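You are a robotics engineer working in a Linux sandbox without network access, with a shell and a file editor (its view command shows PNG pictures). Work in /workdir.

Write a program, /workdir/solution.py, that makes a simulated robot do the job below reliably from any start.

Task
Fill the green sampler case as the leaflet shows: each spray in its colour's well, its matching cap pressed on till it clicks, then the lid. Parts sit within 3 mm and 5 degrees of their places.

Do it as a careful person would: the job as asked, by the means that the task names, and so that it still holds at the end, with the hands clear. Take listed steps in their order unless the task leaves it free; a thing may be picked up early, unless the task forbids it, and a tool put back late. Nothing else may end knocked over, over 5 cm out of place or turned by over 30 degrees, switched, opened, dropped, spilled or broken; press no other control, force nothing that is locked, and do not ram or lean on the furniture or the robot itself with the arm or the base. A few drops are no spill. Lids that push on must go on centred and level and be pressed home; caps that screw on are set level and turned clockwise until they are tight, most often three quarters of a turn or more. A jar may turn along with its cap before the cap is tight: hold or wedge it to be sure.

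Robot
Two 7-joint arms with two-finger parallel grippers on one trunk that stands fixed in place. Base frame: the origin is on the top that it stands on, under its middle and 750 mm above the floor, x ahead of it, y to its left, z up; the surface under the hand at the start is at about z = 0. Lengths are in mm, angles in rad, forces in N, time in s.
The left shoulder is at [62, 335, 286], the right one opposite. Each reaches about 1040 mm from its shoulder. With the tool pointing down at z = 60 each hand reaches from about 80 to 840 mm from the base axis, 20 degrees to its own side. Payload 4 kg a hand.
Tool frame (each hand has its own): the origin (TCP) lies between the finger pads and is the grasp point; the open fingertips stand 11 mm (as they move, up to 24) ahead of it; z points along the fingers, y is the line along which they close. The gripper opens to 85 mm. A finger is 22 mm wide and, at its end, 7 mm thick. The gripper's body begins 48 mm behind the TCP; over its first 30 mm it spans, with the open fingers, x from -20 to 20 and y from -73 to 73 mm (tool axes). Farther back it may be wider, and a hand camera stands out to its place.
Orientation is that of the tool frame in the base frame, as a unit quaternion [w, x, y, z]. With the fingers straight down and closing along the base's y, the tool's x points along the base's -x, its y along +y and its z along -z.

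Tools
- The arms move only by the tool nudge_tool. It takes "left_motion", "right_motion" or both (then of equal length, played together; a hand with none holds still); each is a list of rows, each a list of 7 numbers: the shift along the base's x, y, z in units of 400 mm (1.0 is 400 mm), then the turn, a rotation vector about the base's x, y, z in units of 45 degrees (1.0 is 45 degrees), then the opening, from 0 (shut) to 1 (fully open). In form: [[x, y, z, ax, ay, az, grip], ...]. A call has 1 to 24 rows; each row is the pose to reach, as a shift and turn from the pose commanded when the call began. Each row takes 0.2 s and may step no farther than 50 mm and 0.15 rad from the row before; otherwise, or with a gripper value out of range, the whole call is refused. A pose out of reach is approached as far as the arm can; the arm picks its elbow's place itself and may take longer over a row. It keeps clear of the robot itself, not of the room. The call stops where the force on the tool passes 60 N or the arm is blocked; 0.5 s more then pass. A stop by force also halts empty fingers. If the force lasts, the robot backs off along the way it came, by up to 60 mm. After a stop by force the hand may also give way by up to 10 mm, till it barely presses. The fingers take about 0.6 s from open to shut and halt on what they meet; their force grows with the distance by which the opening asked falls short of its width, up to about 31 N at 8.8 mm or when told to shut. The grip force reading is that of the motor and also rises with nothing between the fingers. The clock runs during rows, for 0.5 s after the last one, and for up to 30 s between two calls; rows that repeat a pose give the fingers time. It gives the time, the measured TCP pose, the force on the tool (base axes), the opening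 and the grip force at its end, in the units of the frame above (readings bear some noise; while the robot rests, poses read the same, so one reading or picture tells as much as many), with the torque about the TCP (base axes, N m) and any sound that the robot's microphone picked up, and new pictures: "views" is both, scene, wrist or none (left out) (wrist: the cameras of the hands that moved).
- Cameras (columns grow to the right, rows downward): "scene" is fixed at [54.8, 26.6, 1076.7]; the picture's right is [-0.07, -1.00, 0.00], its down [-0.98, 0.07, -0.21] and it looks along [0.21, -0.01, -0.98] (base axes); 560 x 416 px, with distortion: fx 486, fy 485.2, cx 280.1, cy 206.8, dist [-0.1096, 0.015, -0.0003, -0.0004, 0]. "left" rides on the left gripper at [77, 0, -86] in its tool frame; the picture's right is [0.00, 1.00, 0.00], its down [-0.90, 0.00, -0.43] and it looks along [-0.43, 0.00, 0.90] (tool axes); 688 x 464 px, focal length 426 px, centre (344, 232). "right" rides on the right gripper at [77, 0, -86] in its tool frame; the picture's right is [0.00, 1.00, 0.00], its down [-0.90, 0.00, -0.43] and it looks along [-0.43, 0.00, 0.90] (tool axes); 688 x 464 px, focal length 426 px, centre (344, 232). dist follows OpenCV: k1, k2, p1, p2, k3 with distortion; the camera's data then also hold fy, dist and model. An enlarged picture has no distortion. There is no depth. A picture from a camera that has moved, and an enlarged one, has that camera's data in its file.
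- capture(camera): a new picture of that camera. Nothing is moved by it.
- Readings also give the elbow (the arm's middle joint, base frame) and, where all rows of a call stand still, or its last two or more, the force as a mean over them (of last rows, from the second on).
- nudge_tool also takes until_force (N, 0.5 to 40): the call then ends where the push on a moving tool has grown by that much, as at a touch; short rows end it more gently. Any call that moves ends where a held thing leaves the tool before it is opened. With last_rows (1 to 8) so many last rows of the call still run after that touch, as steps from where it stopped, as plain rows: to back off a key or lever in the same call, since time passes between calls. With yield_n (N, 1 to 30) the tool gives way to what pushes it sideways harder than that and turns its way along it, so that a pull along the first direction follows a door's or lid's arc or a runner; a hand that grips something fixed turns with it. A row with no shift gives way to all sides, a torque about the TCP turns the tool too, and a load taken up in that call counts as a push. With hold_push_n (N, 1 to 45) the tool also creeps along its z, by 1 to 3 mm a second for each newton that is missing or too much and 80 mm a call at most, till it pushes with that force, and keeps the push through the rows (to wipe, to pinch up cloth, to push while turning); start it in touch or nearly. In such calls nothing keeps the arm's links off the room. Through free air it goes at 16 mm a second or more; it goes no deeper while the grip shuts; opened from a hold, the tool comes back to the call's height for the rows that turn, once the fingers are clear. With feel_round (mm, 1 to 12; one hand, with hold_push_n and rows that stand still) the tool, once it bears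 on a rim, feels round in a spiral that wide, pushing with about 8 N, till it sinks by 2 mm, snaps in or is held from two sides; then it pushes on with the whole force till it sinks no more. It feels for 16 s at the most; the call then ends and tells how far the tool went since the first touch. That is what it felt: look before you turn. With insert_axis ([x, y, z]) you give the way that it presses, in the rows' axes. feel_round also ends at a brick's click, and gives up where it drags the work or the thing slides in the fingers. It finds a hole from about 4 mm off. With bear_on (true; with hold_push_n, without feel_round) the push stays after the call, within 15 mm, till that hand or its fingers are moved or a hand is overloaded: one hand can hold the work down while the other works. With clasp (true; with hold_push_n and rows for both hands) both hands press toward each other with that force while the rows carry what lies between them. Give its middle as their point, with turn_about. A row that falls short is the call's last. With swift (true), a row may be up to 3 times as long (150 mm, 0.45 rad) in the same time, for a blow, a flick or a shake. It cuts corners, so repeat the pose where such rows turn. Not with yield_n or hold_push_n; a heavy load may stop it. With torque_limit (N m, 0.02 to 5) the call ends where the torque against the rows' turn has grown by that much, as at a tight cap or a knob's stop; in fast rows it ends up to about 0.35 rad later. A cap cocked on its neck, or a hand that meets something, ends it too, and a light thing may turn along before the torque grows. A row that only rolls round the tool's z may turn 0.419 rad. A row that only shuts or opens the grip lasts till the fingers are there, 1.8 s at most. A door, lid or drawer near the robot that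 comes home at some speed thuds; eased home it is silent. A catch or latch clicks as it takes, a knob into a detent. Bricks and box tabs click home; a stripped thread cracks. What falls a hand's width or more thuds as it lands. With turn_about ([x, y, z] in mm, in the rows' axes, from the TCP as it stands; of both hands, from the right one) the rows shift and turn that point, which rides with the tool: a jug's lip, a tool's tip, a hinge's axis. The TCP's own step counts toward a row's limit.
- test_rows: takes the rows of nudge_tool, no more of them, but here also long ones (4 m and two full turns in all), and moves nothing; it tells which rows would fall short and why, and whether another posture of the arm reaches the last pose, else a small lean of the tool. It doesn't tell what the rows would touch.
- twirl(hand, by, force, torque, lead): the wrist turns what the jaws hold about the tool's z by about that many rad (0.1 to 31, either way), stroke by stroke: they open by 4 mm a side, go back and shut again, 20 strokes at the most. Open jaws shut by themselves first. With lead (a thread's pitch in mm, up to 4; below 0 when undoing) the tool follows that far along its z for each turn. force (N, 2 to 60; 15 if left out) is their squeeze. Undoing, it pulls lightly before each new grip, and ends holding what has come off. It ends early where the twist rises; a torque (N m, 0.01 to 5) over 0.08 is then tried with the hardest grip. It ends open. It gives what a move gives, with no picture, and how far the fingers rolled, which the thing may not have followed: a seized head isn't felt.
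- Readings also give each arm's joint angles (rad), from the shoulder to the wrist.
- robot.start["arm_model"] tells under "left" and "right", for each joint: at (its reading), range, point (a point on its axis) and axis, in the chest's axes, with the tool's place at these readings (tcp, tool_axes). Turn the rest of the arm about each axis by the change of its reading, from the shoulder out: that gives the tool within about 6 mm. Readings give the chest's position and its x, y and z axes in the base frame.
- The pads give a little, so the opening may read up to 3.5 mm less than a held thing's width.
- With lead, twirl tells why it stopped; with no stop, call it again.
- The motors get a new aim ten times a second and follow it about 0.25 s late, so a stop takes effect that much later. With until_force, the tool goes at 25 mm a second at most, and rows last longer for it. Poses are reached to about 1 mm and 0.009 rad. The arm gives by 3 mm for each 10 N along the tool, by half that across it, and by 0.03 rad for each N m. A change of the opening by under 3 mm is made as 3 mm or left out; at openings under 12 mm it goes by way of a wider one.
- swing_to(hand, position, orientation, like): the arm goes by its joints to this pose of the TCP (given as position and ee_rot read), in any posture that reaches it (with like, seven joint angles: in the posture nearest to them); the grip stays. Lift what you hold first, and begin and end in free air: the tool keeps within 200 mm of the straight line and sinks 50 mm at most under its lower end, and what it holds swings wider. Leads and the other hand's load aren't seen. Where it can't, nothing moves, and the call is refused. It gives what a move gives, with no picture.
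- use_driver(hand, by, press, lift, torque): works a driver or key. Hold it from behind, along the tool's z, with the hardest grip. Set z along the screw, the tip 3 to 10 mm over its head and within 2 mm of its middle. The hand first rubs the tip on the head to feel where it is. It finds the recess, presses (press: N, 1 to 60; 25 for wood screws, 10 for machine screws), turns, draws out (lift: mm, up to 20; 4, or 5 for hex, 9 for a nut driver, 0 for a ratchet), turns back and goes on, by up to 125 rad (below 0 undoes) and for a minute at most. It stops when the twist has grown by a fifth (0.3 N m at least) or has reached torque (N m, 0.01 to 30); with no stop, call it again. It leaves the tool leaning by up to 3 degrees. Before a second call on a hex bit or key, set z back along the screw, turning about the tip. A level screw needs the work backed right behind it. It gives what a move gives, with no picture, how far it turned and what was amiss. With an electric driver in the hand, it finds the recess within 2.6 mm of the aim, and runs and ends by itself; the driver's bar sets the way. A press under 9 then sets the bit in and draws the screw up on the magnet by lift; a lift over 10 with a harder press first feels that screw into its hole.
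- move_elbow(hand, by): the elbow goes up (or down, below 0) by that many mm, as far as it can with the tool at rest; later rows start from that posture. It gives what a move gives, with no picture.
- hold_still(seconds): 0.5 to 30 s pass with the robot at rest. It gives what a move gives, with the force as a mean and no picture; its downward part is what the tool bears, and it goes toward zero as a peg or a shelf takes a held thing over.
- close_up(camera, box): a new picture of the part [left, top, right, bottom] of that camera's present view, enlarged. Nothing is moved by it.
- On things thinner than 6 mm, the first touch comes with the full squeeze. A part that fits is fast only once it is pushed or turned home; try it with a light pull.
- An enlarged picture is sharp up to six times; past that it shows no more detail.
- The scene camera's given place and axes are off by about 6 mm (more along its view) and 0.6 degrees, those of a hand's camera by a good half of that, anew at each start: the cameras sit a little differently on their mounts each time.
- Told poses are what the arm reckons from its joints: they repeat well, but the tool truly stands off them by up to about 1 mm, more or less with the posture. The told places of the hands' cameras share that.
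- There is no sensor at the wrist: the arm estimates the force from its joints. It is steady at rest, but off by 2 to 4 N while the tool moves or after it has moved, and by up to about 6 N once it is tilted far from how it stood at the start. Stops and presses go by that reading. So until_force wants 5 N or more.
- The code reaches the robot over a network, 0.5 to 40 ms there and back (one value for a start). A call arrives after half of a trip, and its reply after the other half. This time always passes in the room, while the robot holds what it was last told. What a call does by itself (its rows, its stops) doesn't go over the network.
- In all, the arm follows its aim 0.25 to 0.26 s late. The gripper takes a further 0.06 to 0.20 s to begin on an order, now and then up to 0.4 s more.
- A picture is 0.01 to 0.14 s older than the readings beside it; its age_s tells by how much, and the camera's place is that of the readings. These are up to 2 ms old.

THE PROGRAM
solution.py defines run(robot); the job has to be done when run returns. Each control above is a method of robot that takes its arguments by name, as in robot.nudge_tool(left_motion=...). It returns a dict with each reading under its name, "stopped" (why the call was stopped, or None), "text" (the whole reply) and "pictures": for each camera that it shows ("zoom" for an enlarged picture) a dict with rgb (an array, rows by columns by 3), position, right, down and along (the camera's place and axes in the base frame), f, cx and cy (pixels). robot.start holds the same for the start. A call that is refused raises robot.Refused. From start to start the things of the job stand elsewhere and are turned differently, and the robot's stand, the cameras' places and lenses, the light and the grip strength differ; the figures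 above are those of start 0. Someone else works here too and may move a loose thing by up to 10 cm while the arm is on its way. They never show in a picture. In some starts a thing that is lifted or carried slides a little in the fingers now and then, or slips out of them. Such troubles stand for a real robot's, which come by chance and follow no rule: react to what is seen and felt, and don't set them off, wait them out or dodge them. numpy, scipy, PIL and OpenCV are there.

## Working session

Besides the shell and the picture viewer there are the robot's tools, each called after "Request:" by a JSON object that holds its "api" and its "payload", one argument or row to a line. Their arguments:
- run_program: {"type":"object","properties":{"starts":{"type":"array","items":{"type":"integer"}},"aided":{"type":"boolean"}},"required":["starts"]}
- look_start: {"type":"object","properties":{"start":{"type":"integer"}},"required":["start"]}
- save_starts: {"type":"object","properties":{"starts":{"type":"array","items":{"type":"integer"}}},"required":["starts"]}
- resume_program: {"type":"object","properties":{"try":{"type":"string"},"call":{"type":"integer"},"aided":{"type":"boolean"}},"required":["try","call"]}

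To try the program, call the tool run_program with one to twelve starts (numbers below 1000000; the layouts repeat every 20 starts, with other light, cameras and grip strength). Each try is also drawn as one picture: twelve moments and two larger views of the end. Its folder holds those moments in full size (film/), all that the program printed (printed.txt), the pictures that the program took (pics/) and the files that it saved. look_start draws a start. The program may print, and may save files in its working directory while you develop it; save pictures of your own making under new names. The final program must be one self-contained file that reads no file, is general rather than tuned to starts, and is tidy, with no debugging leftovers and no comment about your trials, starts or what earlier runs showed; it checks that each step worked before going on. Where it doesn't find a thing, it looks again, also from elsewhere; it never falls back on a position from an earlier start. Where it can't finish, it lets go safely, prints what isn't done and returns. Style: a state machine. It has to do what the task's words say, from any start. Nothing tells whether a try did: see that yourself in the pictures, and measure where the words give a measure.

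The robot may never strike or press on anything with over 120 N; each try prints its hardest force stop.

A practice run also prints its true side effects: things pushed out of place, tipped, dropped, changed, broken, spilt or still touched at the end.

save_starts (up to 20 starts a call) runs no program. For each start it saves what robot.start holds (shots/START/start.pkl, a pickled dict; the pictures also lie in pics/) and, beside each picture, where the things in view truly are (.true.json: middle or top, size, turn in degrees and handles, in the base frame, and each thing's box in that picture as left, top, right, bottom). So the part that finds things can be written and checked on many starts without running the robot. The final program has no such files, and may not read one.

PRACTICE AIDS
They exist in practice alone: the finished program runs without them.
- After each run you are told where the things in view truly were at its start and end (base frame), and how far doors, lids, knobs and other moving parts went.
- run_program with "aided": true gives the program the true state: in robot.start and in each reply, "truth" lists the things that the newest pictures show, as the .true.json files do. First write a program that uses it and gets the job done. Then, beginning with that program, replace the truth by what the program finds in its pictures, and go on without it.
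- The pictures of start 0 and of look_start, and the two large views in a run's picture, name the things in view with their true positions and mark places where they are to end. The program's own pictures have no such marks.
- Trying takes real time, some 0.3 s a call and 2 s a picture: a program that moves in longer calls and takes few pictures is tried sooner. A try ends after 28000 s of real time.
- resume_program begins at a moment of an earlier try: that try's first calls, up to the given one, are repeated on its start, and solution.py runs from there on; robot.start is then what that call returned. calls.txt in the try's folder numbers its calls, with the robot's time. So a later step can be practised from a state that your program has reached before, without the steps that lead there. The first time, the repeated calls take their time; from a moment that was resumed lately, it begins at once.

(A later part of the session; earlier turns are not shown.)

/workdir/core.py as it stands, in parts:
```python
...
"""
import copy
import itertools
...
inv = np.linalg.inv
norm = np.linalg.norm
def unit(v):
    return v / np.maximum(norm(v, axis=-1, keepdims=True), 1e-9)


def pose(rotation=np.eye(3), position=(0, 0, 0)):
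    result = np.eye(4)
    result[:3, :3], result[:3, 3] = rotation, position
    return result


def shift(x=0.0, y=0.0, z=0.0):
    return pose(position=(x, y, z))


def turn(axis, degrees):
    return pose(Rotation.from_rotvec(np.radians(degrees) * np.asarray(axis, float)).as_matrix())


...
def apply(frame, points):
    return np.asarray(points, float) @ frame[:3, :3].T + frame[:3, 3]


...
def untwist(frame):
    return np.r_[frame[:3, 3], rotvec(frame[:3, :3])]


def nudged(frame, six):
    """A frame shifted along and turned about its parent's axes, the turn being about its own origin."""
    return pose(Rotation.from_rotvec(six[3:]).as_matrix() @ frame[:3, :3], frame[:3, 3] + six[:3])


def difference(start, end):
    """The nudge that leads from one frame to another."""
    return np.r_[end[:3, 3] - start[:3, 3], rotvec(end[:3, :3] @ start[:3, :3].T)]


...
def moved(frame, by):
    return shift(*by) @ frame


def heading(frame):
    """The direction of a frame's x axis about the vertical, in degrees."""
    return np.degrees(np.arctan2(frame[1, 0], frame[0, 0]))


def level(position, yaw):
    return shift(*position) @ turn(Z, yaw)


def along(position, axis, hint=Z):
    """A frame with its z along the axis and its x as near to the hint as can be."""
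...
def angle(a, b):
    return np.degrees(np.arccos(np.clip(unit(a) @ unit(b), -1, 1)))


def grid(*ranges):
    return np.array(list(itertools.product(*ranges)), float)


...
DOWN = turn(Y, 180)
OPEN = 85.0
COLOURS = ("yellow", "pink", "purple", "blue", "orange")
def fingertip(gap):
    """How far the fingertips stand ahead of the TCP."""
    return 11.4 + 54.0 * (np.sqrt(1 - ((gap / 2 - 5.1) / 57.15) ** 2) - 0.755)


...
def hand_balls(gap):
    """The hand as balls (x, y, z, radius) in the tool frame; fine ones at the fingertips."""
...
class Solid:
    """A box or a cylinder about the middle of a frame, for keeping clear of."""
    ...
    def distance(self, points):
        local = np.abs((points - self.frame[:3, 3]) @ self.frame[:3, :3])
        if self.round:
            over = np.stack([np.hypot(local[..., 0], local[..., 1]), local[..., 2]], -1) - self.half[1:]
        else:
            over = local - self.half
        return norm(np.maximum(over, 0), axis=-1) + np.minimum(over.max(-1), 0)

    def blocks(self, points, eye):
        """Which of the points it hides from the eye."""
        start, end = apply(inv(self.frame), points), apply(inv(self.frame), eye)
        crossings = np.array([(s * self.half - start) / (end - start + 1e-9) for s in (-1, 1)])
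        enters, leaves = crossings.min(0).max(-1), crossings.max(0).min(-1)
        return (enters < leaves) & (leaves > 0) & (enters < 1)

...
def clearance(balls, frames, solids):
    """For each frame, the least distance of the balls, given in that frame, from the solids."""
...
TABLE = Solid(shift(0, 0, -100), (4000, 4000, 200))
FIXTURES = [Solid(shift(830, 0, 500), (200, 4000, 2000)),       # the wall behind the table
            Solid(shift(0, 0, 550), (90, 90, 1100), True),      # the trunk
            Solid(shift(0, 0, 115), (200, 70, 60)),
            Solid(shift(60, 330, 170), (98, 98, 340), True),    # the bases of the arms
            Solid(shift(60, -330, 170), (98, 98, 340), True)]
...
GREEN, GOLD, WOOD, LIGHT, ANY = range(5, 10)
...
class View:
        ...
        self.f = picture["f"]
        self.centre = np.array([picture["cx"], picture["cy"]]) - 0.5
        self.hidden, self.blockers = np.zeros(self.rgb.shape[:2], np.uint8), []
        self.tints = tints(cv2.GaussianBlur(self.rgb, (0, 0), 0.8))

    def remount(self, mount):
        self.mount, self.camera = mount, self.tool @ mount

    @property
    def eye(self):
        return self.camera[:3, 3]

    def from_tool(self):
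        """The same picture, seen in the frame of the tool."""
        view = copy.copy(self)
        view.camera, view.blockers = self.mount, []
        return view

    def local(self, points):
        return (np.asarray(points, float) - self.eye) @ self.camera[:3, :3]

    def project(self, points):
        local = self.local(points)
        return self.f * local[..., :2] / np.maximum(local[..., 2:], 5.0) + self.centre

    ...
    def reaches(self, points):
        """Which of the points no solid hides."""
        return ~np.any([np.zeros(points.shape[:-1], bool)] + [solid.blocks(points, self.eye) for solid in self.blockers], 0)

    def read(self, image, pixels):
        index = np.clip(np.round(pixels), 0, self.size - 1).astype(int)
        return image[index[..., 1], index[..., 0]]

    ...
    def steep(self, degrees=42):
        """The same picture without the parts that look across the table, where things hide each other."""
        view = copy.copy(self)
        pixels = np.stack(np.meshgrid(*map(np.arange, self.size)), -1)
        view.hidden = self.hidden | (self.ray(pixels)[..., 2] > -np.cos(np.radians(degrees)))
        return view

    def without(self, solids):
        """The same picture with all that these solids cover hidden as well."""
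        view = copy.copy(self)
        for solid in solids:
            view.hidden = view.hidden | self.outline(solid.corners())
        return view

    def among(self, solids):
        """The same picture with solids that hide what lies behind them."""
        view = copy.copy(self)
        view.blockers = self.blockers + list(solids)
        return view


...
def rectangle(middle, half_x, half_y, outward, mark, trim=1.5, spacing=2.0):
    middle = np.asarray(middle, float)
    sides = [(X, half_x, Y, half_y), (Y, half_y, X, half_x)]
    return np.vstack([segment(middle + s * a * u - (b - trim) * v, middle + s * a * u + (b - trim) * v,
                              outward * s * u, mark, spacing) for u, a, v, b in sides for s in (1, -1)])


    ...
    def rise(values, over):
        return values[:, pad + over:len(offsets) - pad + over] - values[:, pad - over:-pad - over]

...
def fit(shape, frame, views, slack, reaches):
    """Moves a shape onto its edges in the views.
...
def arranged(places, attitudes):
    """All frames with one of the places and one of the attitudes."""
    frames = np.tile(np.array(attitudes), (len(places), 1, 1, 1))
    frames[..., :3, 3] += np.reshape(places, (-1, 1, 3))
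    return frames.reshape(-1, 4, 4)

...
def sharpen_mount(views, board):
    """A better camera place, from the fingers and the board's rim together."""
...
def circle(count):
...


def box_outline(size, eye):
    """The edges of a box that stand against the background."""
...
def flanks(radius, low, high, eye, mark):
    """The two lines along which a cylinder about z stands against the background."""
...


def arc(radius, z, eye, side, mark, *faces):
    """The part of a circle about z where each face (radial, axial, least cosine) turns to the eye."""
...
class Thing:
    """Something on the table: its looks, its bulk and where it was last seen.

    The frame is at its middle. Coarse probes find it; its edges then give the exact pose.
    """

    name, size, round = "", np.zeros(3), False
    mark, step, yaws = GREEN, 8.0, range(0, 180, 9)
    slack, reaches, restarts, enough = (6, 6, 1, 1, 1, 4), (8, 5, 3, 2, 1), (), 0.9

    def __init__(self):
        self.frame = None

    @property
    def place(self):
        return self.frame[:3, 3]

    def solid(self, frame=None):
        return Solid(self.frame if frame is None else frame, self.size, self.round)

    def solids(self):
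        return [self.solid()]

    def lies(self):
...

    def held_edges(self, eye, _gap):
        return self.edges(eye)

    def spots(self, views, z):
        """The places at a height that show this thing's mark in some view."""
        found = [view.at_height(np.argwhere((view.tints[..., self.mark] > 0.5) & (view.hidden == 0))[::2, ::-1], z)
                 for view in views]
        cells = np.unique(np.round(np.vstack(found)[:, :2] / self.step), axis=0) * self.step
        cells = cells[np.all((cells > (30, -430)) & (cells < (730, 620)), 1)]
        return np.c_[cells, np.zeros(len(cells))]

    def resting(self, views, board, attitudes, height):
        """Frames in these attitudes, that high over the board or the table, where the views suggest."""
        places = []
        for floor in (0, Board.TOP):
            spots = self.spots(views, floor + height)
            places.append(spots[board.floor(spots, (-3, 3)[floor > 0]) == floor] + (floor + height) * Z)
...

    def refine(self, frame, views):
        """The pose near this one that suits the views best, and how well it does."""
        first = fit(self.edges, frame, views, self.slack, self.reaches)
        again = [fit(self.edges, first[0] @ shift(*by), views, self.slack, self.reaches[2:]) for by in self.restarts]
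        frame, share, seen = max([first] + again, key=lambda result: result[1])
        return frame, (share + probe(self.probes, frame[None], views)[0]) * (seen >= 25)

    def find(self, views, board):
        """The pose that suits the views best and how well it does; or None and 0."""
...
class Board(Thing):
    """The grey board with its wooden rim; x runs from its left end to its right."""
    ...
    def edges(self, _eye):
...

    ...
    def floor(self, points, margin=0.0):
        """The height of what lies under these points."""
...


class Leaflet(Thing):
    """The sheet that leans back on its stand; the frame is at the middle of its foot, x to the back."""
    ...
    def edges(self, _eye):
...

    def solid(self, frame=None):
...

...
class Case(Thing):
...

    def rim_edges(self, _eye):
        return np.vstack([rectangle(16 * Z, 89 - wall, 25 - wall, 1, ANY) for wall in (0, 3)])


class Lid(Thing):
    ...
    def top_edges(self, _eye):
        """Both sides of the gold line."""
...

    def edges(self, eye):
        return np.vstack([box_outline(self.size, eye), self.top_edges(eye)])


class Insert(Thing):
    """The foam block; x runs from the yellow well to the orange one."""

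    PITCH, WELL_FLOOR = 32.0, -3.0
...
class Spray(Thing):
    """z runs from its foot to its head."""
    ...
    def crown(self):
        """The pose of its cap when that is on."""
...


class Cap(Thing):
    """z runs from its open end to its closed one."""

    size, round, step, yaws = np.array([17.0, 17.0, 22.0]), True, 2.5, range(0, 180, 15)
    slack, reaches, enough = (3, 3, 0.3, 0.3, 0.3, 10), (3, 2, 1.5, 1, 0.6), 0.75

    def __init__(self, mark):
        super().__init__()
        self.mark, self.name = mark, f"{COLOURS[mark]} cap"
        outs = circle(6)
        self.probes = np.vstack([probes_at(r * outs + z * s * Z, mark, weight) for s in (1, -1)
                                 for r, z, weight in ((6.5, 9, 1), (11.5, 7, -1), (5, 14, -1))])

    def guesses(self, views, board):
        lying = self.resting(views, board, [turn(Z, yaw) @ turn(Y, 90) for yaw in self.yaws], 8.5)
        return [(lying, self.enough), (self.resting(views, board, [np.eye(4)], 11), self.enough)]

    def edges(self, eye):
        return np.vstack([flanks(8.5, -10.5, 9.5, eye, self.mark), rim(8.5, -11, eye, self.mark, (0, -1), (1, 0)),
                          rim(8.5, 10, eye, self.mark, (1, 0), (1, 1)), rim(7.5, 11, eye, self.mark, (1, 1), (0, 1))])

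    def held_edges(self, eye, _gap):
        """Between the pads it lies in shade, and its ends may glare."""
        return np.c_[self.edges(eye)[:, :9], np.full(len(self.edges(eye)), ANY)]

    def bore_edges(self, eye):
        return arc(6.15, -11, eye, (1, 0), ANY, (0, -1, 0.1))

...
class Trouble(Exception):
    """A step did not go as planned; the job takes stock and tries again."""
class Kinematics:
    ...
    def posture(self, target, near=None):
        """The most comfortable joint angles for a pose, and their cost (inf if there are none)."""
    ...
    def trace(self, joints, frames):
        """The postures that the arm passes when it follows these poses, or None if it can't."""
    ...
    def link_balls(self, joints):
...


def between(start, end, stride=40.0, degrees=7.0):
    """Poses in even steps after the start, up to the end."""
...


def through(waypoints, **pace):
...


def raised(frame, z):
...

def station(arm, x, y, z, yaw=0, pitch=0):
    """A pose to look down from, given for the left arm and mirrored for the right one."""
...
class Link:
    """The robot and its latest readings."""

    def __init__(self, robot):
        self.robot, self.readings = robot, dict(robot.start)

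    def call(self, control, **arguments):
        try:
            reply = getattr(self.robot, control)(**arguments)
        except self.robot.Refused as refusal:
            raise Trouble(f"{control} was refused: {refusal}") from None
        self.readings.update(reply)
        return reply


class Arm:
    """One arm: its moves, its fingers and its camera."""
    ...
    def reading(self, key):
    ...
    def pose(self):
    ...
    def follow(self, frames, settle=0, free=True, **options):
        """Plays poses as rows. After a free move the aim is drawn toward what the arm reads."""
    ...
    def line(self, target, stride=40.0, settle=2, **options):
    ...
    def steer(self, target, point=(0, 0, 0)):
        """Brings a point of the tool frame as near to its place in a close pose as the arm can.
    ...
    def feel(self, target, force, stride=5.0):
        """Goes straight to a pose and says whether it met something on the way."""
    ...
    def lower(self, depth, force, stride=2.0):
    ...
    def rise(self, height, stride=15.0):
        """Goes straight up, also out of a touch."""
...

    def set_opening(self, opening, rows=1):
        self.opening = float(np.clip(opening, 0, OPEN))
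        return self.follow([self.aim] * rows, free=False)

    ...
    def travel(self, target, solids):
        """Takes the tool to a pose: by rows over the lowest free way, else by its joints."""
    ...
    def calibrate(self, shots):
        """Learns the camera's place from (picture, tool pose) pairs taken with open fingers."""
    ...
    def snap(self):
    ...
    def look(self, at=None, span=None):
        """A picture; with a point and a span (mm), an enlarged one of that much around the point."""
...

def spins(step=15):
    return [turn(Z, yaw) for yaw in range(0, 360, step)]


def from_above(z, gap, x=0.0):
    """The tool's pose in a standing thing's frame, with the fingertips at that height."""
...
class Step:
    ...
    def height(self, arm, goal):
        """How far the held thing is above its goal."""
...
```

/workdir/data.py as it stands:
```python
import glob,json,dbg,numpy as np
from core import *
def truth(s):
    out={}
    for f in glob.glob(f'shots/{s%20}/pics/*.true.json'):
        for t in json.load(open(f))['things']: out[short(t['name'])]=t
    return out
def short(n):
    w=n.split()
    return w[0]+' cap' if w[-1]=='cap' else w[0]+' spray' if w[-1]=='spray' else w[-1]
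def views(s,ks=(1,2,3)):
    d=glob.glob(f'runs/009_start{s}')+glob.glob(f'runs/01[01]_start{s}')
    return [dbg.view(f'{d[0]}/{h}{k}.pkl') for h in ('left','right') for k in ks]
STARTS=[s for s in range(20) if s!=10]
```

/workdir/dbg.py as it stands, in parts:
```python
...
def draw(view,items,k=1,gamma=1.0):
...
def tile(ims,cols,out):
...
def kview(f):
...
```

```bash
cd /workdir && cat > t_hand.py <<'EOF'
from core import *
import dbg,glob,sys
cap=Cap(0)
def shape(eye):
    return np.vstack([flanks(8.5,-10.5,9.5,eye,ANY), arc(8.5,-11,eye,(0,1),ANY,(1,0,0.25)), arc(8.5,10,eye,(0,1),ANY,(1,0,0.25)), arc(7.5,11,eye,(0,1),ANY,(0,1,0.0)), arc(7.5,11,eye,(0,1),ANY,(1,1,0.2),(0,-1,0.0))])
def shape2(eye):
    e=shape(eye); return e[len(flanks(8.5,-10.5,9.5,eye,ANY)):]
ims=[]
for f in sorted(glob.glob('runs/02[3-6]_start0/k*_grip.pkl')):
    v=dbg.kview(f); F=v.frame
    out=[]
    for sh in (shape,shape2):
      best=None
      for st in ([0,0,0,0,0,0],):
        g,s,n=fit(sh,nudged(F,np.array(st,float)),[v],(3,.4,3,.4,3,.6),(1.5,1,.6,.4,.3))
      out.append((g,s,n)); 
    print(f[5:],*[(np.round(difference(F,g)*(1,1,1,57,57,57),1),round(s,2),n) for g,s,n in out])
    ims.append(dbg.draw(v,[(shape2,out[1][0],(0,255,0))],1,0.6)[:,150:540])
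dbg.tile([cv2.resize(i,None,fx=.8,fy=.8) for i in ims],6,'my/m.png')
EOF
python3 t_hand.py
```

```text
023_start0/k00_grip.pkl (array([ 1. ,  0.4, -0.9, -0.1, -0.2,  0.1]), 1.0, 91) (array([ 1. ,  0.4, -0.9, -0.1, -0.2,  0.1]), 1.0, 91)
023_start0/k02_grip.pkl (array([ 1. ,  0.4, -0.9, -0.1, -0.3,  0.1]), 1.0, 91) (array([ 1. ,  0.4, -0.9, -0.1, -0.3,  0.1]), 1.0, 91)
023_start0/k03_grip.pkl (array([ 1. ,  0.4, -0.9, -0.1, -0.3,  0.1]), 1.0, 91) (array([ 1. ,  0.4, -0.9, -0.1, -0.3,  0.1]), 1.0, 91)
024_start0/k00_grip.pkl (array([ 1.1, -0.1, -0.7, -0.1, -0.2,  0.2]), 0.99, 91) (array([ 1.1, -0.1, -0.7, -0.1, -0.2,  0.2]), 0.99, 91)
024_start0/k02_grip.pkl (array([ 1.4, -0.1, -1.2, -0.1, -0.1,  0.1]), 1.0, 91) (array([ 1.4, -0.1, -1.2, -0.1, -0.1,  0.1]), 1.0, 91)
025_start0/k00_grip.pkl (array([ 0.9, -0.3, -0.7, -0. , -0.2,  0.1]), 1.0, 91) (array([ 0.9, -0.3, -0.7, -0. , -0.2,  0.1]), 1.0, 91)
025_start0/k02_grip.pkl (array([ 1.2, -0.4, -1.6, -0. , -1.3,  0.1]), 1.0, 92) (array([ 1.2, -0.4, -1.6, -0. , -1.3,  0.1]), 1.0, 92)
025_start0/k09_grip.pkl (array([ 0.6,  0.4, -0.9, -0.3,  0.2,  0.6]), 1.0, 89) (array([ 0.6,  0.4, -0.9, -0.3,  0.2,  0.6]), 1.0, 89)
026_start0/k02_grip.pkl (array([ 0.9, -0.1, -0.8, -0.1, -0.2,  0.2]), 1.0, 91) (array([ 0.9, -0.1, -0.8, -0.1, -0.2,  0.2]), 1.0, 91)
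026_start0/k05_grip.pkl (array([ 0.9, -0.1, -0.8, -0.1, -0.3,  0.3]), 1.0, 91) (array([ 0.9, -0.1, -0.8, -0.1, -0.3,  0.3]), 1.0, 91)
026_start0/k11_grip.pkl (array([ 0.8,  0.1, -1.4,  0.1,  3.4, -0.1]), 0.68, 93) (array([ 0.8, -0.2, -1. ,  0.2,  4.8, -0.5]), 0.68, 85)
026_start0/k14_grip.pkl (array([-2.5,  0.3,  2.6, -0. ,  2.5,  0. ]), 0.67, 91) (array([-2.5,  0.3,  2.6, -0. ,  2.5,  0. ]), 0.68, 91)
026_start0/k20_grip.pkl (array([ 1.8, -0.7, -3. , -0.1,  0.3, -0.2]), 0.39, 88) (array([ 0.1, -0. , -0.5, -0. ,  0.4, -0. ]), 0.24, 62)
026_start0/k23_grip.pkl (array([ 1.2, -0.8, -3. ,  0.1,  0.4,  0.4]), 0.35, 85) (array([ 3.5, -0.5, -4.9, -0. ,  1.3, -0.1]), 0.15, 62)
```

View /workdir/my/m.png

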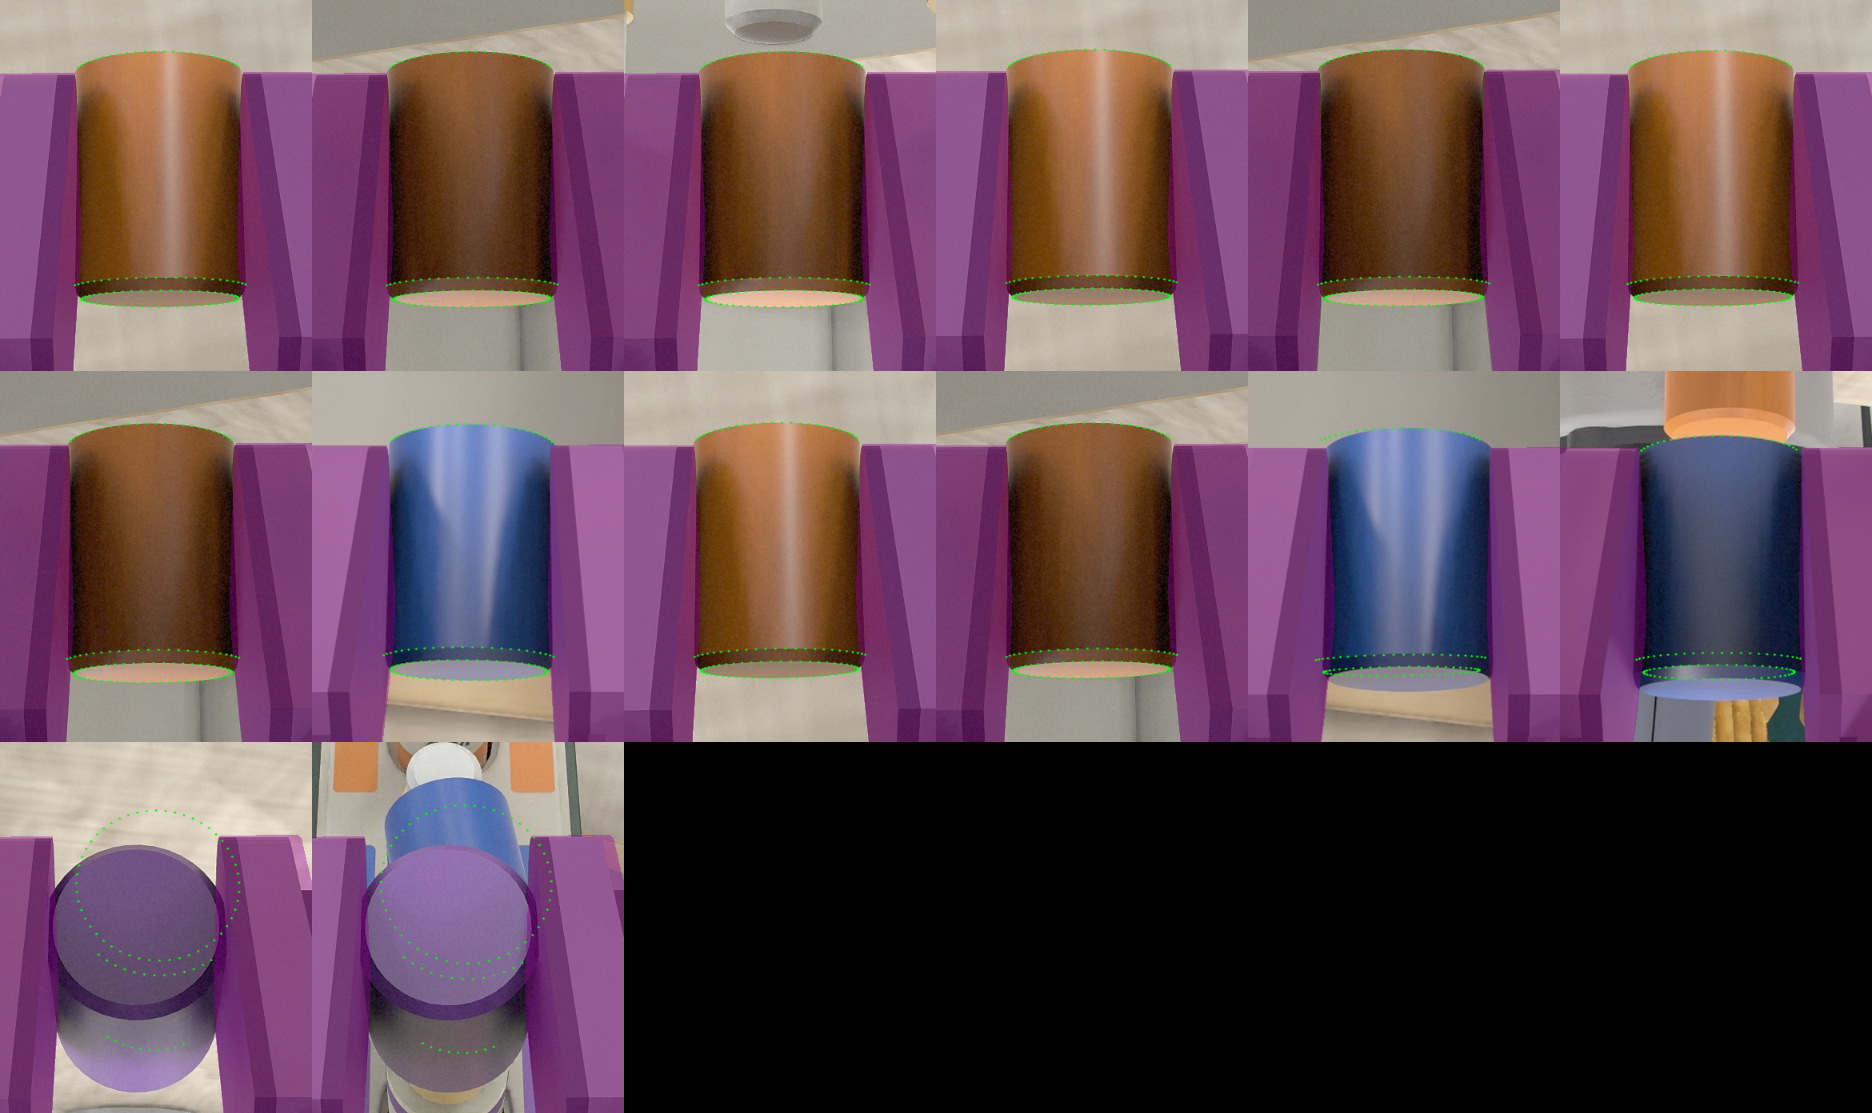

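```bash
cd /workdir && cp -r src my/src_old && python3 - <<'EOF'
import re
def sub(path, old, new, count=1):
    s=open(path).read(); assert old in s,(path,old); open(path,'w').write(s.replace(old,new,count))
p='src/d_things.py'
sub(p,'''    def __init__(self):
        self.frame = None
''','''    def __init__(self):
        self.frame, self.seen = shift(330, 0, 0), False
''')
sub(p,'''    def held_edges(self, eye, _gap):
        return self.edges(eye)

''','''    def aspects(self):
        """Its frames that differ only by symmetry; the x of a round thing that lies points up."""
        if not self.round:
            return [self.frame]
        return [along(self.place, self.frame[:3, 2])] if self.lies() else [self.frame @ spin for spin in spins()]

    def attitudes(self):
        """The ways in which it can be set down on a floor at z = 0."""
        ways = [shift(z=self.size[2] / 2)] + [shift(z=self.size[0] / 2) @ turn(Y, -90)] * self.round
        return [spin @ way for way in ways for spin in spins(30)]

    def held_edges(self, eye, _gap):
        return self.edges(eye)

    def in_hand(self, grip, view, gap):
        """Its pose between the pads, where it may have slid or swivelled; None if it is not seen."""
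        slides = grid(np.arange(-12, 13, 3), (0,), np.arange(-12, 13, 3), (0,), (0, -0.25, 0.25), (0,))
        best = None, 0.6
        for slide in slides[np.argsort(norm(slides * (1, 1, 1, 1, 25, 1), axis=1))]:
            frame, share, seen = fit(lambda eye: self.held_edges(eye, gap), nudged(grip, slide), [view],
                                     (4, 0.4, 4, 0.4, 5, 0.6), self.held_reaches)
            if share > best[1] and seen > 30:
                best = frame, share
            if best[1] > 0.85:
                break
        return best[0]

''')
sub(p,'''    slack, reaches, restarts, enough = (6, 6, 1, 1, 1, 4), (8, 5, 3, 2, 1), (), 0.9
''','''    slack, reaches, restarts, enough = (6, 6, 1, 1, 1, 4), (8, 5, 3, 2, 1), (), 0.9
    held_reaches = (4, 2.5, 1.5, 1, 0.6, 0.4)
''')
sub(p,'''    def refine(self, frame, views):
        """The pose near this one that suits the views best, and how well it does."""
        first = fit(self.edges, frame, views, self.slack, self.reaches)
        again = [fit(self.edges, first[0] @ shift(*by), views, self.slack, self.reaches[2:]) for by in self.restarts]
''','''    def refine(self, frame, views, slack=None):
        """The pose near this one that suits the views best, and how well it does."""
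        slack = slack or self.slack
        first = fit(self.edges, frame, views, slack, self.reaches)
        again = [fit(self.edges, first[0] @ shift(*by), views, slack, self.reaches[2:]) for by in self.restarts]
''')
sub(p,'''    def rim_edges(self, _eye):
        return np.vstack([rectangle(16 * Z, 89 - wall, 25 - wall, 1, ANY) for wall in (0, 3)])
''','')
sub(p,'''        return np.vstack([box_outline(self.size, eye), self.top_edges(eye)])
''','''        return np.vstack([box_outline(self.size, eye), self.top_edges(eye)])

    def held_edges(self, eye, gap):
        """It gets a little narrower in a grip."""
        return self.edges(eye) * np.r_[1, (gap + 0.3) / self.size[1], np.ones(8)]
''')
sub(p,'''    def held_edges(self, eye, _gap):
        """Between the pads it lies in shade, and its ends may glare."""
        return np.c_[self.edges(eye)[:, :9], np.full(len(self.edges(eye)), ANY)]

    def bore_edges(self, eye):
        return arc(6.15, -11, eye, (1, 0), ANY, (0, -1, 0.1))
''','''    def held_edges(self, eye, _gap):
        """The pads hide its flanks and shade its colour; its rim and its chamfer still show."""
        side = (1, 0, 0.25)
        return np.vstack([arc(8.5, -11, eye, (0, 1), ANY, side), arc(8.5, 10, eye, (0, 1), ANY, side),
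                          arc(7.5, 11, eye, (0, 1), ANY, (0, 1, 0.0)), arc(7.5, 11, eye, (0, 1), ANY, (1, 1, 0.2), (0, -1, 0.0))])

    def bore_edges(self, eye):
        return arc(6.15, -11, eye, (1, 0), ANY, (0, -1, 0.1))

    def orient(self, view):
        """Turns its frame the right way round, by whether the end that the view shows has a bore."""
        facing = self.frame if self.frame[:3, 2] @ (view.eye - self.place) < 0 else self.frame @ turn(X, 180)
        facing, away = (fit(self.edges, frame, [view], self.slack, (1, 0.6, 0.4))[0] for frame in (facing, facing @ turn(X, 180)))
        _, bore, _ = fit(self.bore_edges, facing, [view], (0.2, 0.2, 0.2, 0.1, 0.1, 0.1), (0.6, 0.4))
        self.frame, self.oriented = facing if bore > 0.6 else away, True
''')
sub(p,'''(3, 2, 1.5, 1, 0.6), 0.75
''','''(3, 2, 1.5, 1, 0.6), 0.75
    held_reaches = (1.5, 1, 0.6, 0.4, 0.3)
''')
sub(p,'''        self.mark, self.name = mark, f"{COLOURS[mark]} cap"
''','''        self.mark, self.name, self.oriented = mark, f"{COLOURS[mark]} cap", False
''')
sub(p,'''    held_reaches = (4, 2.5, 1.5, 1, 0.6, 0.4)
''','''    held_reaches = (4, 2.5, 1.5, 1, 0.6, 0.4)
    oriented = True  # whether it is known which end is which
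''')
sub('src/a_base.py','''def grid(*ranges):''','''def spins(step=15):
    return [turn(Z, yaw) for yaw in range(0, 360, step)]


def grid(*ranges):''')
p='src/e_arm.py'
sub(p,'''    """The robot and its latest readings."""

    def __init__(self, robot):
        self.robot, self.readings = robot, dict(robot.start)
''','''    """The robot, its latest readings and the number of clicks that it has heard."""

    def __init__(self, robot):
        self.robot, self.readings, self.clicks = robot, dict(robot.start), 0
''')
sub(p,'''        self.readings.update(reply)
''','''        self.readings.update(reply)
        self.clicks += any(sound in str(reply.get("heard")) for sound in ("snap", "click"))
''')
sub(p,'''    def solids(self):
        """The arm as it stands''','''    @property
    def load(self):
        """The pose of the held thing."""
        return self.pose @ self.grip

    def solids(self):
        """The arm as it stands''')
sub(p,'''    def set_opening(self''','''    def lift_clear(self, solids):
        self.rise(self.hover(self.aim, solids)[2, 3] - self.aim[2, 3])

    def set_opening(self''')
EOF
cat > src/f_scene.py <<'EOF'


# --------------------------------------------------------------------------- the scene

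LOOSE = Solid(shift(400, 0, 41), (800, 1400, 82))  # where a loose thing may stand unseen


class Scene:
    """All things and where they were last seen."""

    def __init__(self):
        self.board, self.leaflet, self.lid, self.case, self.insert = Board(), Leaflet(), Lid(), Case(), Insert()
        self.sprays, self.caps = [Spray(mark) for mark in range(5)], [Cap(mark) for mark in range(5)]
        self.parts = [self.lid, self.case, self.insert] + self.sprays + self.caps
        self.packed = [self.case]  # the case and what it holds, which move as one

    def group(self, thing):
        return self.packed if thing in self.packed else [thing]

    def anchor(self, thing):
        """The part by which a thing's group is found."""
        return self.group(thing)[:2][-1]

    def known(self, *but):
        return [thing for thing in [self.leaflet] + self.parts if thing.seen and thing not in but]

    def obstacles(self, *but):
        return FIXTURES + self.board.solids()[1:] + [solid for thing in self.known(*but) for solid in thing.solids()]

    def lose(self, thing):
        for member in self.group(thing):
            member.seen = False

    def move(self, thing, frame):
        """Notes a new pose; the anchor takes its group along."""
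        members = self.group(thing) if thing is self.anchor(thing) else [thing]
        change = (level(frame[:3, 3], heading(frame)) if len(members) > 1 else frame) @ inv(thing.frame)
        for member in members:
            member.frame, member.seen = change @ member.frame, True

    def see(self, thing, views, guesses=None, slack=None):
        """Measures a thing near where it was, or near the guesses; says whether it is there."""
        solids = [other.solid() for other in self.known(thing)]
        views = [view.among(solid for solid in solids if solid.distance(thing.place) > 0) for view in views]
        frame, merit = max((thing.refine(guess, views, slack) for guess in guesses or [thing.frame]), key=lambda found: found[1])
        if merit > thing.enough:
            self.move(thing, frame)
        return merit > thing.enough

    def seek(self, thing, views):
        """Looks for a thing anywhere in the views; says whether it was found."""
        alike = [other.solid() for other in self.known(thing) if not other.round or other.mark == thing.mark]
        frame, _ = thing.find([view.steep().without(alike) for view in views], self.board)
        if frame is not None:
            self.move(thing, frame)
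            thing.oriented = type(thing).oriented
        return frame is not None

    def rests(self, thing, near):
        """Poses at free and even places where a thing may be set down, the handiest first."""
        frames = arranged(grid(range(200, 441, 40), range(-400, 401, 40), (0,)), thing.attitudes())
        outline = Solid(np.eye(4), thing.size + 24).corners()
        floors = self.board.floor(outline @ frames[:, :3, :3].transpose(0, 2, 1) + frames[:, None, :3, 3])
        frames[:, 2, 3] += floors[:, 0]
        room = clearance(thing.solid(np.eye(4)).balls(), frames, self.obstacles(thing))
        cost = np.where((np.ptp(floors, axis=1) == 0) & (room > 25), norm(frames[:, :3, 3] - near, axis=1) - 5 * room, np.inf)
        return frames[np.argsort(cost)[:min(240, np.isfinite(cost).sum())]]
EOF
python3 - <<'EOF'
p='/workdir/src/d_things.py'
s=open(p).read()
s=s.replace('''        self.mark, self.name, self.oriented = mark, f"{COLOURS[mark]} cap", False
''','''        self.mark, self.name = mark, f"{COLOURS[mark]} cap"
''').replace('''    held_reaches = (1.5, 1, 0.6, 0.4, 0.3)
''','''    held_reaches, oriented = (1.5, 1, 0.6, 0.4, 0.3), False
''')
open(p,'w').write(s)
EOF
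cat > src/g_steps.py <<'EOF'


# --------------------------------------------------------------------------- the steps

RELEASE = 9.0  # how much wider than a thing the fingers open to let it go
SEATED = (3, 3, 3, 3, 3, 3)  # how far a thing may be off when it is looked for on its base


def from_above(z, gap):
    """The tool's pose in a standing thing's frame, with the fingertips at that height."""
    return shift(0, 0, z + fingertip(gap)) @ DOWN


def slanted(thing, lean, camera_up, end):
    """The tool's pose in the frame of a round thing, leaning from its z toward its x.

    The pads reach along z as far as the given end, and stop short of the far side.
    """
    frame = turn(Y, lean) @ DOWN @ turn(Z, 180 if camera_up else 0)
    corners = apply(frame, grid((-11, 11), (0,), (fingertip(thing.size[0]),)))
    reach = corners[:, 2].min() if lean < 90 else corners[:, 2].max()
    return shift(1.3 - thing.size[0] / 2 - corners[:, 0].min(), 0, end - reach) @ frame


class Step:
    """Takes one thing to its place on a base.

    A hold is the tool's pose in the thing's frame; each comes with a cost.
    """

    spare = 20.0            # how much wider than the thing the fingers open to take it
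    closed = 0.0            # the opening that is asked while it is held
    viewpoints = ((0, 0),)  # from where the base is looked at, along the tool's x and y
    entry = 0.0             # how far above its goal the thing first meets the base
    base_slack = None

    def __init__(self, scene, thing, base):
        self.scene, self.thing, self.base, self.done = scene, thing, base, False

    def handling_holds(self):
        """Holds that serve to set the thing down elsewhere."""
        return self.holds()

    def is_held(self, arm):
        return max(self.closed + 1.5, 10) < arm.gap < self.thing.size[1] + 3

    def lead(self, arm, goal, pivot, stages, force):
        """Leads the thing through stages (shift from the goal, pitch and roll about a pivot).

        Says whether it got through them all without meeting anything.
        """
        way = [goal @ shift(x, y, z) @ shift(*pivot) @ turn(Y, pitch) @ turn(X, roll) @ inv(shift(*pivot)) @ inv(arm.grip)
               for x, y, z, pitch, roll in stages]
        return not arm.follow(through([arm.aim] + way, stride=1.5, degrees=1.5), 1, free=False, until_force=force)["stopped"]

    def aim(self, arm, goal):
        """Brings the thing's lower end exactly over its place."""
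        target = moved(goal, (self.entry + 3.5) * Z) @ inv(arm.grip)
        arm.steer(target, apply(arm.grip, -self.thing.size[2] / 2 * Z))

    def guesses(self):
        """Where the thing may be after it was let go over its base."""
        return [self.thing.frame]

    def is_home(self, view):
        goal = self.goals()[0]
        return (self.scene.see(self.thing, [view], self.guesses(), SEATED) and angle(self.thing.frame[:3, 2], Z) < 4.5
                and abs(self.thing.place[2] - goal[2, 3]) < 2.5 and norm((self.thing.place - goal[:3, 3])[:2]) < 12)


class InsertStep(Step):
    """The foam is squeezed narrow; one end dips into the case and pushes it into line."""

    spare, closed, viewpoints, entry = 28.0, 24.0, ((15, 80),), 29.0

    def holds(self):
        return [(spin @ from_above(9.5, 43), 0.0) for spin in spins(180)]

    def goals(self):
        return [self.base.frame @ shift(z=10) @ spin for spin in spins(180)]

    def seat(self, arm, goal):
        stages = ((-3, 0, 33, 3.5, 0), (-3, 0, 23.5, 3.5, 0), (1.5, 0, 23.5, 3.5, 0), (3, 0, 23.5, 0, 0), (3, 0, 20, 0, 0))
        return self.lead(arm, goal, (85.4, 0, -23), stages, 8) and arm.lower(28, 9, 2.5)

    def is_home(self, view):
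        if not super().is_home(view):
            return False
        around = level(np.r_[self.thing.place[:2], self.base.place[2]], heading(self.thing.frame))
        frame, share, _ = fit(self.base.edges, around, [view], self.base.slack, (2, 1, 1))
        if share > 0.5:
            self.base.frame = frame
        return share > 0.5


class SprayStep(Step):
    entry = 26.0

    def holds(self):
        return [(from_above(-4, 16), 0.0)] + [(slanted(self.thing, lean, camera_up, -4), lean / 30)
                                              for lean in (15, 30, 45) for camera_up in (True, False)]

    def handling_holds(self):
        return [(slanted(self.thing, 90, camera_up, 11), 0.0) for camera_up in (True, False)] + self.holds()

    def goals(self):
        return [self.base.seat(self.thing.mark) @ spin for spin in spins()]

    def seat(self, arm, goal):
        self.aim(arm, goal)
        arm.lower(12, 7, 1.5)
        return arm.load[2, 3] - goal[2, 3] < self.entry - 5.5 and arm.lower(self.entry, 7, 2.5)


class CapStep(Step):
    """The cap goes over the head tilted, slides down one side of it onto the collar, and is pressed till it clicks."""

    entry, viewpoints, base_slack = 18.0, ((0, 45), (0, -45)), SEATED
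    clicked = False

    def holds(self):
        return ([(slanted(self.thing, lean, True, -14.5), cost) for lean, cost in ((42, 0.0), (35, 0.1), (52, 0.3))]
                + [(slanted(self.thing, lean, True, -9.5), 1.0) for lean in (25, 35)])

    def handling_holds(self):
        return ([(slanted(self.thing, 90, camera_up, 11), 0.0) for camera_up in (True, False)]
                + [(slanted(self.thing, lean, True, 9.5), 1.0) for lean in (122, 130)])

    def goals(self):
        """The hand comes across the row of sprays, where it has room and a free sight."""
        row = heading(self.scene.insert.frame)
        return [level(self.base.crown()[:3, 3], row + side + off) for side in (90, -90) for off in range(-54, 55, 9)]

    def seat(self, arm, goal):
        pivot, clicks = (0, 0, -11), arm.link.clicks
        self.aim(arm, goal @ shift(*pivot) @ turn(Y, -10) @ inv(shift(*pivot)))
        self.lead(arm, goal, pivot, ((0, 0, 15, -10, 0), (-2.5, 0, 12, -10, 0), (-2.5, 0, 6, -10, 0), (0, 0, 5, 0, 0), (0, 0, 1.5, 0, 0)), 7)
        if arm.load[2, 3] - goal[2, 3] < 4.2:
            for force in (20, 28, 36):
                if arm.link.clicks == clicks:
                    arm.lower(0.7 * force + 4, force, 1.5)
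                    arm.follow([arm.pose], free=False)
        self.clicked = arm.link.clicks > clicks
        return self.clicked

    def guesses(self):
        return [moved(self.base.crown(), height * Z) for height in (0, 4, 9)]

    def is_home(self, view):
        return super().is_home(view) and self.clicked


class LidStep(Step):
    """The lid is held lightly, so that it keeps its width; one corner dips first and draws the case into line."""

    spare, closed, viewpoints, entry = 28.0, 46.0, ((25, 100), (25, -100)), 17.0

    def holds(self):
        return [(spin @ from_above(11, 50), 0.0) for spin in spins(180)]

    def goals(self):
        return [self.base.frame @ shift(z=41) @ spin for spin in spins(180)]

    def seat(self, arm, goal):
        stages = ((2.5, 2.5, 20, 3, -10), (2.5, 2.5, 11.5, 3, -10), (-1, 2.5, 11.5, 3, -10), (-2.5, 2.5, 11.5, 0, -10),
                  (-2.5, -1.5, 11.5, 0, -10), (-3, -4, 11.5, 0, 0), (-3.5, -4.5, 9, 0, 0), (-3, -4, 5, 0, 0))
        return self.lead(arm, goal, (86, 22, -35), stages, 8) and arm.lower(12, 8, 1.5)
EOF
cat > src/h_plan.py <<'EOF'


# --------------------------------------------------------------------------- choosing arms and poses

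Plan = collections.namedtuple("Plan", "cost arm aspect hold rest")  # rest: where the thing is set down first, if at all


class Planner:
    """Chooses among the arms, holds and poses. With doubt, other choices than the best get their turn."""

    def __init__(self, scene, arms):
        self.scene, self.arms = scene, arms
        self.doubt, self.dice = 0.0, np.random.default_rng(0)

    def rate(self, arm, frames, gap, obstacles, closed=None):
        """How awkward and tight each pose is, with the way down to it (inf if it can't be taken)."""
        frames, balls = np.reshape(frames, (-1, 4, 4)), hand_balls(closed or gap)
        balls[:, 3] += 8 * (balls[:, 3] > 5)
        costs = np.where(clearance(balls, frames, [TABLE, self.scene.board.solid()]) > 0, 0.0, np.inf)
        costs += np.maximum(-arm.side * frames[:, 1, 3], 0) / 400 + self.doubt * self.dice.random(len(frames))
        for i in np.flatnonzero(np.isfinite(costs)):
            joints, cost = arm.model.posture(frames[i])
            free = np.isfinite(cost) and arm.model.trace(joints, between(frames[i], moved(frames[i], 110 * Z)))
            costs[i] += cost if free and clearance(arm.model.link_balls(joints), np.eye(4), obstacles + [TABLE])[0] > 15 else np.inf
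        left = np.isfinite(costs)
        room = np.min([clearance(hand_balls(gap), shift(z=z) @ frames[left], obstacles) for z in (0, 8, 20, 40, 70)], 0)
        costs[left] += np.where(room > 1.5, 3 / np.maximum(room, 1), np.inf)
        return costs

    def taking(self, step, arm, frames, hold):
        width = step.thing.size[1]
        return self.rate(arm, np.array(frames) @ hold, width + step.spare, self.scene.obstacles(step.thing), width)

    def goal(self, step, arm, hold):
        """The best of a step's goals for this hold, and its cost."""
        goals = step.goals()
        costs = self.rate(arm, np.array(goals) @ hold, step.thing.size[1] + RELEASE, self.scene.obstacles(step.thing, step.base))
        return goals[np.argmin(costs)], costs.min()

    def takes(self, step, options):
        """For options (arm, hold, cost), the plans that can take the thing where it lies."""
        aspects, plans = step.thing.aspects(), []
        for arm, hold, cost in options:
            costs = self.taking(step, arm, aspects, hold)
            plans.append(Plan(cost + costs.min(), arm, aspects[np.argmin(costs)], hold, None))
        return sorted((plan for plan in plans if np.isfinite(plan.cost)), key=lambda plan: plan.cost)

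    def plan(self, step, working):
        """How to take a step's thing: straight to its place, or else to a rest from which it can go there."""
        def options(holds):
            return [(arm, hold, cost + 0.3 * (arm is not working)) for arm in self.arms for hold, cost in holds]

        placing = [(arm, hold, cost + self.goal(step, arm, hold)[1]) for arm, hold, cost in options(step.holds())]
        placing = [option for option in placing if np.isfinite(option[2])]
        direct = self.takes(step, placing)
        if direct:
            return direct[0]
        rests = self.scene.rests(step.thing, step.base.place)
        if placing and len(rests):
            onward = np.min([cost + self.taking(step, arm, rests, hold) for arm, hold, cost in placing], 0)
            rests, onward = rests[np.isfinite(onward)], onward[np.isfinite(onward)]
            for plan in self.takes(step, options(step.handling_holds())) if len(rests) else []:
                costs = onward + self.taking(step, plan.arm, rests, plan.hold)
                if np.isfinite(costs.min()):
                    return plan._replace(rest=rests[np.argmin(costs)])
        raise Trouble(f"no hand can take the {step.thing.name} to its place")

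    def rest(self, step, arm):
        """A free place where the arm can set down what it holds, as it holds it."""
        rests = self.scene.rests(step.thing, arm.load[:3, 3])
        costs = self.taking(step, arm, rests, inv(arm.grip)) if len(rests) else np.array([np.inf])
        if not np.isfinite(costs.min()):
            raise Trouble(f"there is no place to set the {step.thing.name} down")
        return rests[np.argmin(costs)]

    def lookout(self, arms, point, directions, distance, hidden=lambda eye: False):
        """An arm and a pose whose camera looks at a point from one of the directions; the first arm is preferred."""
        aims = [along(point + distance * way, -way) @ spin for way in directions for spin in spins(30)]
        aims = np.array([aim for aim in aims if not hidden(aim[:3, 3])] or aims)
        options = []
        for arm in arms:
            frames = aims @ inv(arm.mount)
            costs = self.rate(arm, frames, OPEN, self.scene.obstacles() + [LOOSE]) + 0.3 * (arm is not arms[0])
            costs += [angle(frame[:3, 2], -Z) / 40 + norm(difference(arm.pose, frame)[3:]) / 4 for frame in frames]
            options.append((costs.min(), arm, frames[np.argmin(costs)]))
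        cost, arm, frame = min(options, key=lambda option: option[0])
        return (arm, frame) if np.isfinite(cost) else None
EOF
rm src/h_job.py; cat > src/i_job.py <<'EOF'


# --------------------------------------------------------------------------- the job

State = enum.Enum("State", "SURVEY CHOOSE SEARCH INSPECT PICK SET_DOWN PLACE VERIFY RECOVER FINISH GIVE_UP END")


class Job:
    """The state machine: each state is the method of its name and returns the next state."""

    STATIONS = ((350, 210, 390, 0, 25), (380, 210, 310), (330, 210, 310, 55, -8))
    PARKING = (330, 470, 330)
    PATIENCE = 14  # troubles within one step before the job is given up
    ASIDE = ((0, 0), (0, 0), (0.8, 0), (-0.8, 0), (0, 0.8), (0, -0.8))  # where one try after the other aims

    def __init__(self, robot):
        self.link, self.scene = Link(robot), Scene()
        self.arms = [Arm(self.link, "left"), Arm(self.link, "right")]
        self.planner, scene = Planner(self.scene, self.arms), self.scene
        self.steps = ([InsertStep(scene, scene.insert, scene.case)]
                      + [SprayStep(scene, spray, scene.insert) for spray in scene.sprays]
                      + [CapStep(scene, cap, spray) for cap, spray in zip(scene.caps, scene.sprays)]
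                      + [LidStep(scene, scene.lid, scene.insert)])
        self.step, self.arm, self.rest = self.steps[0], self.arms[0], None
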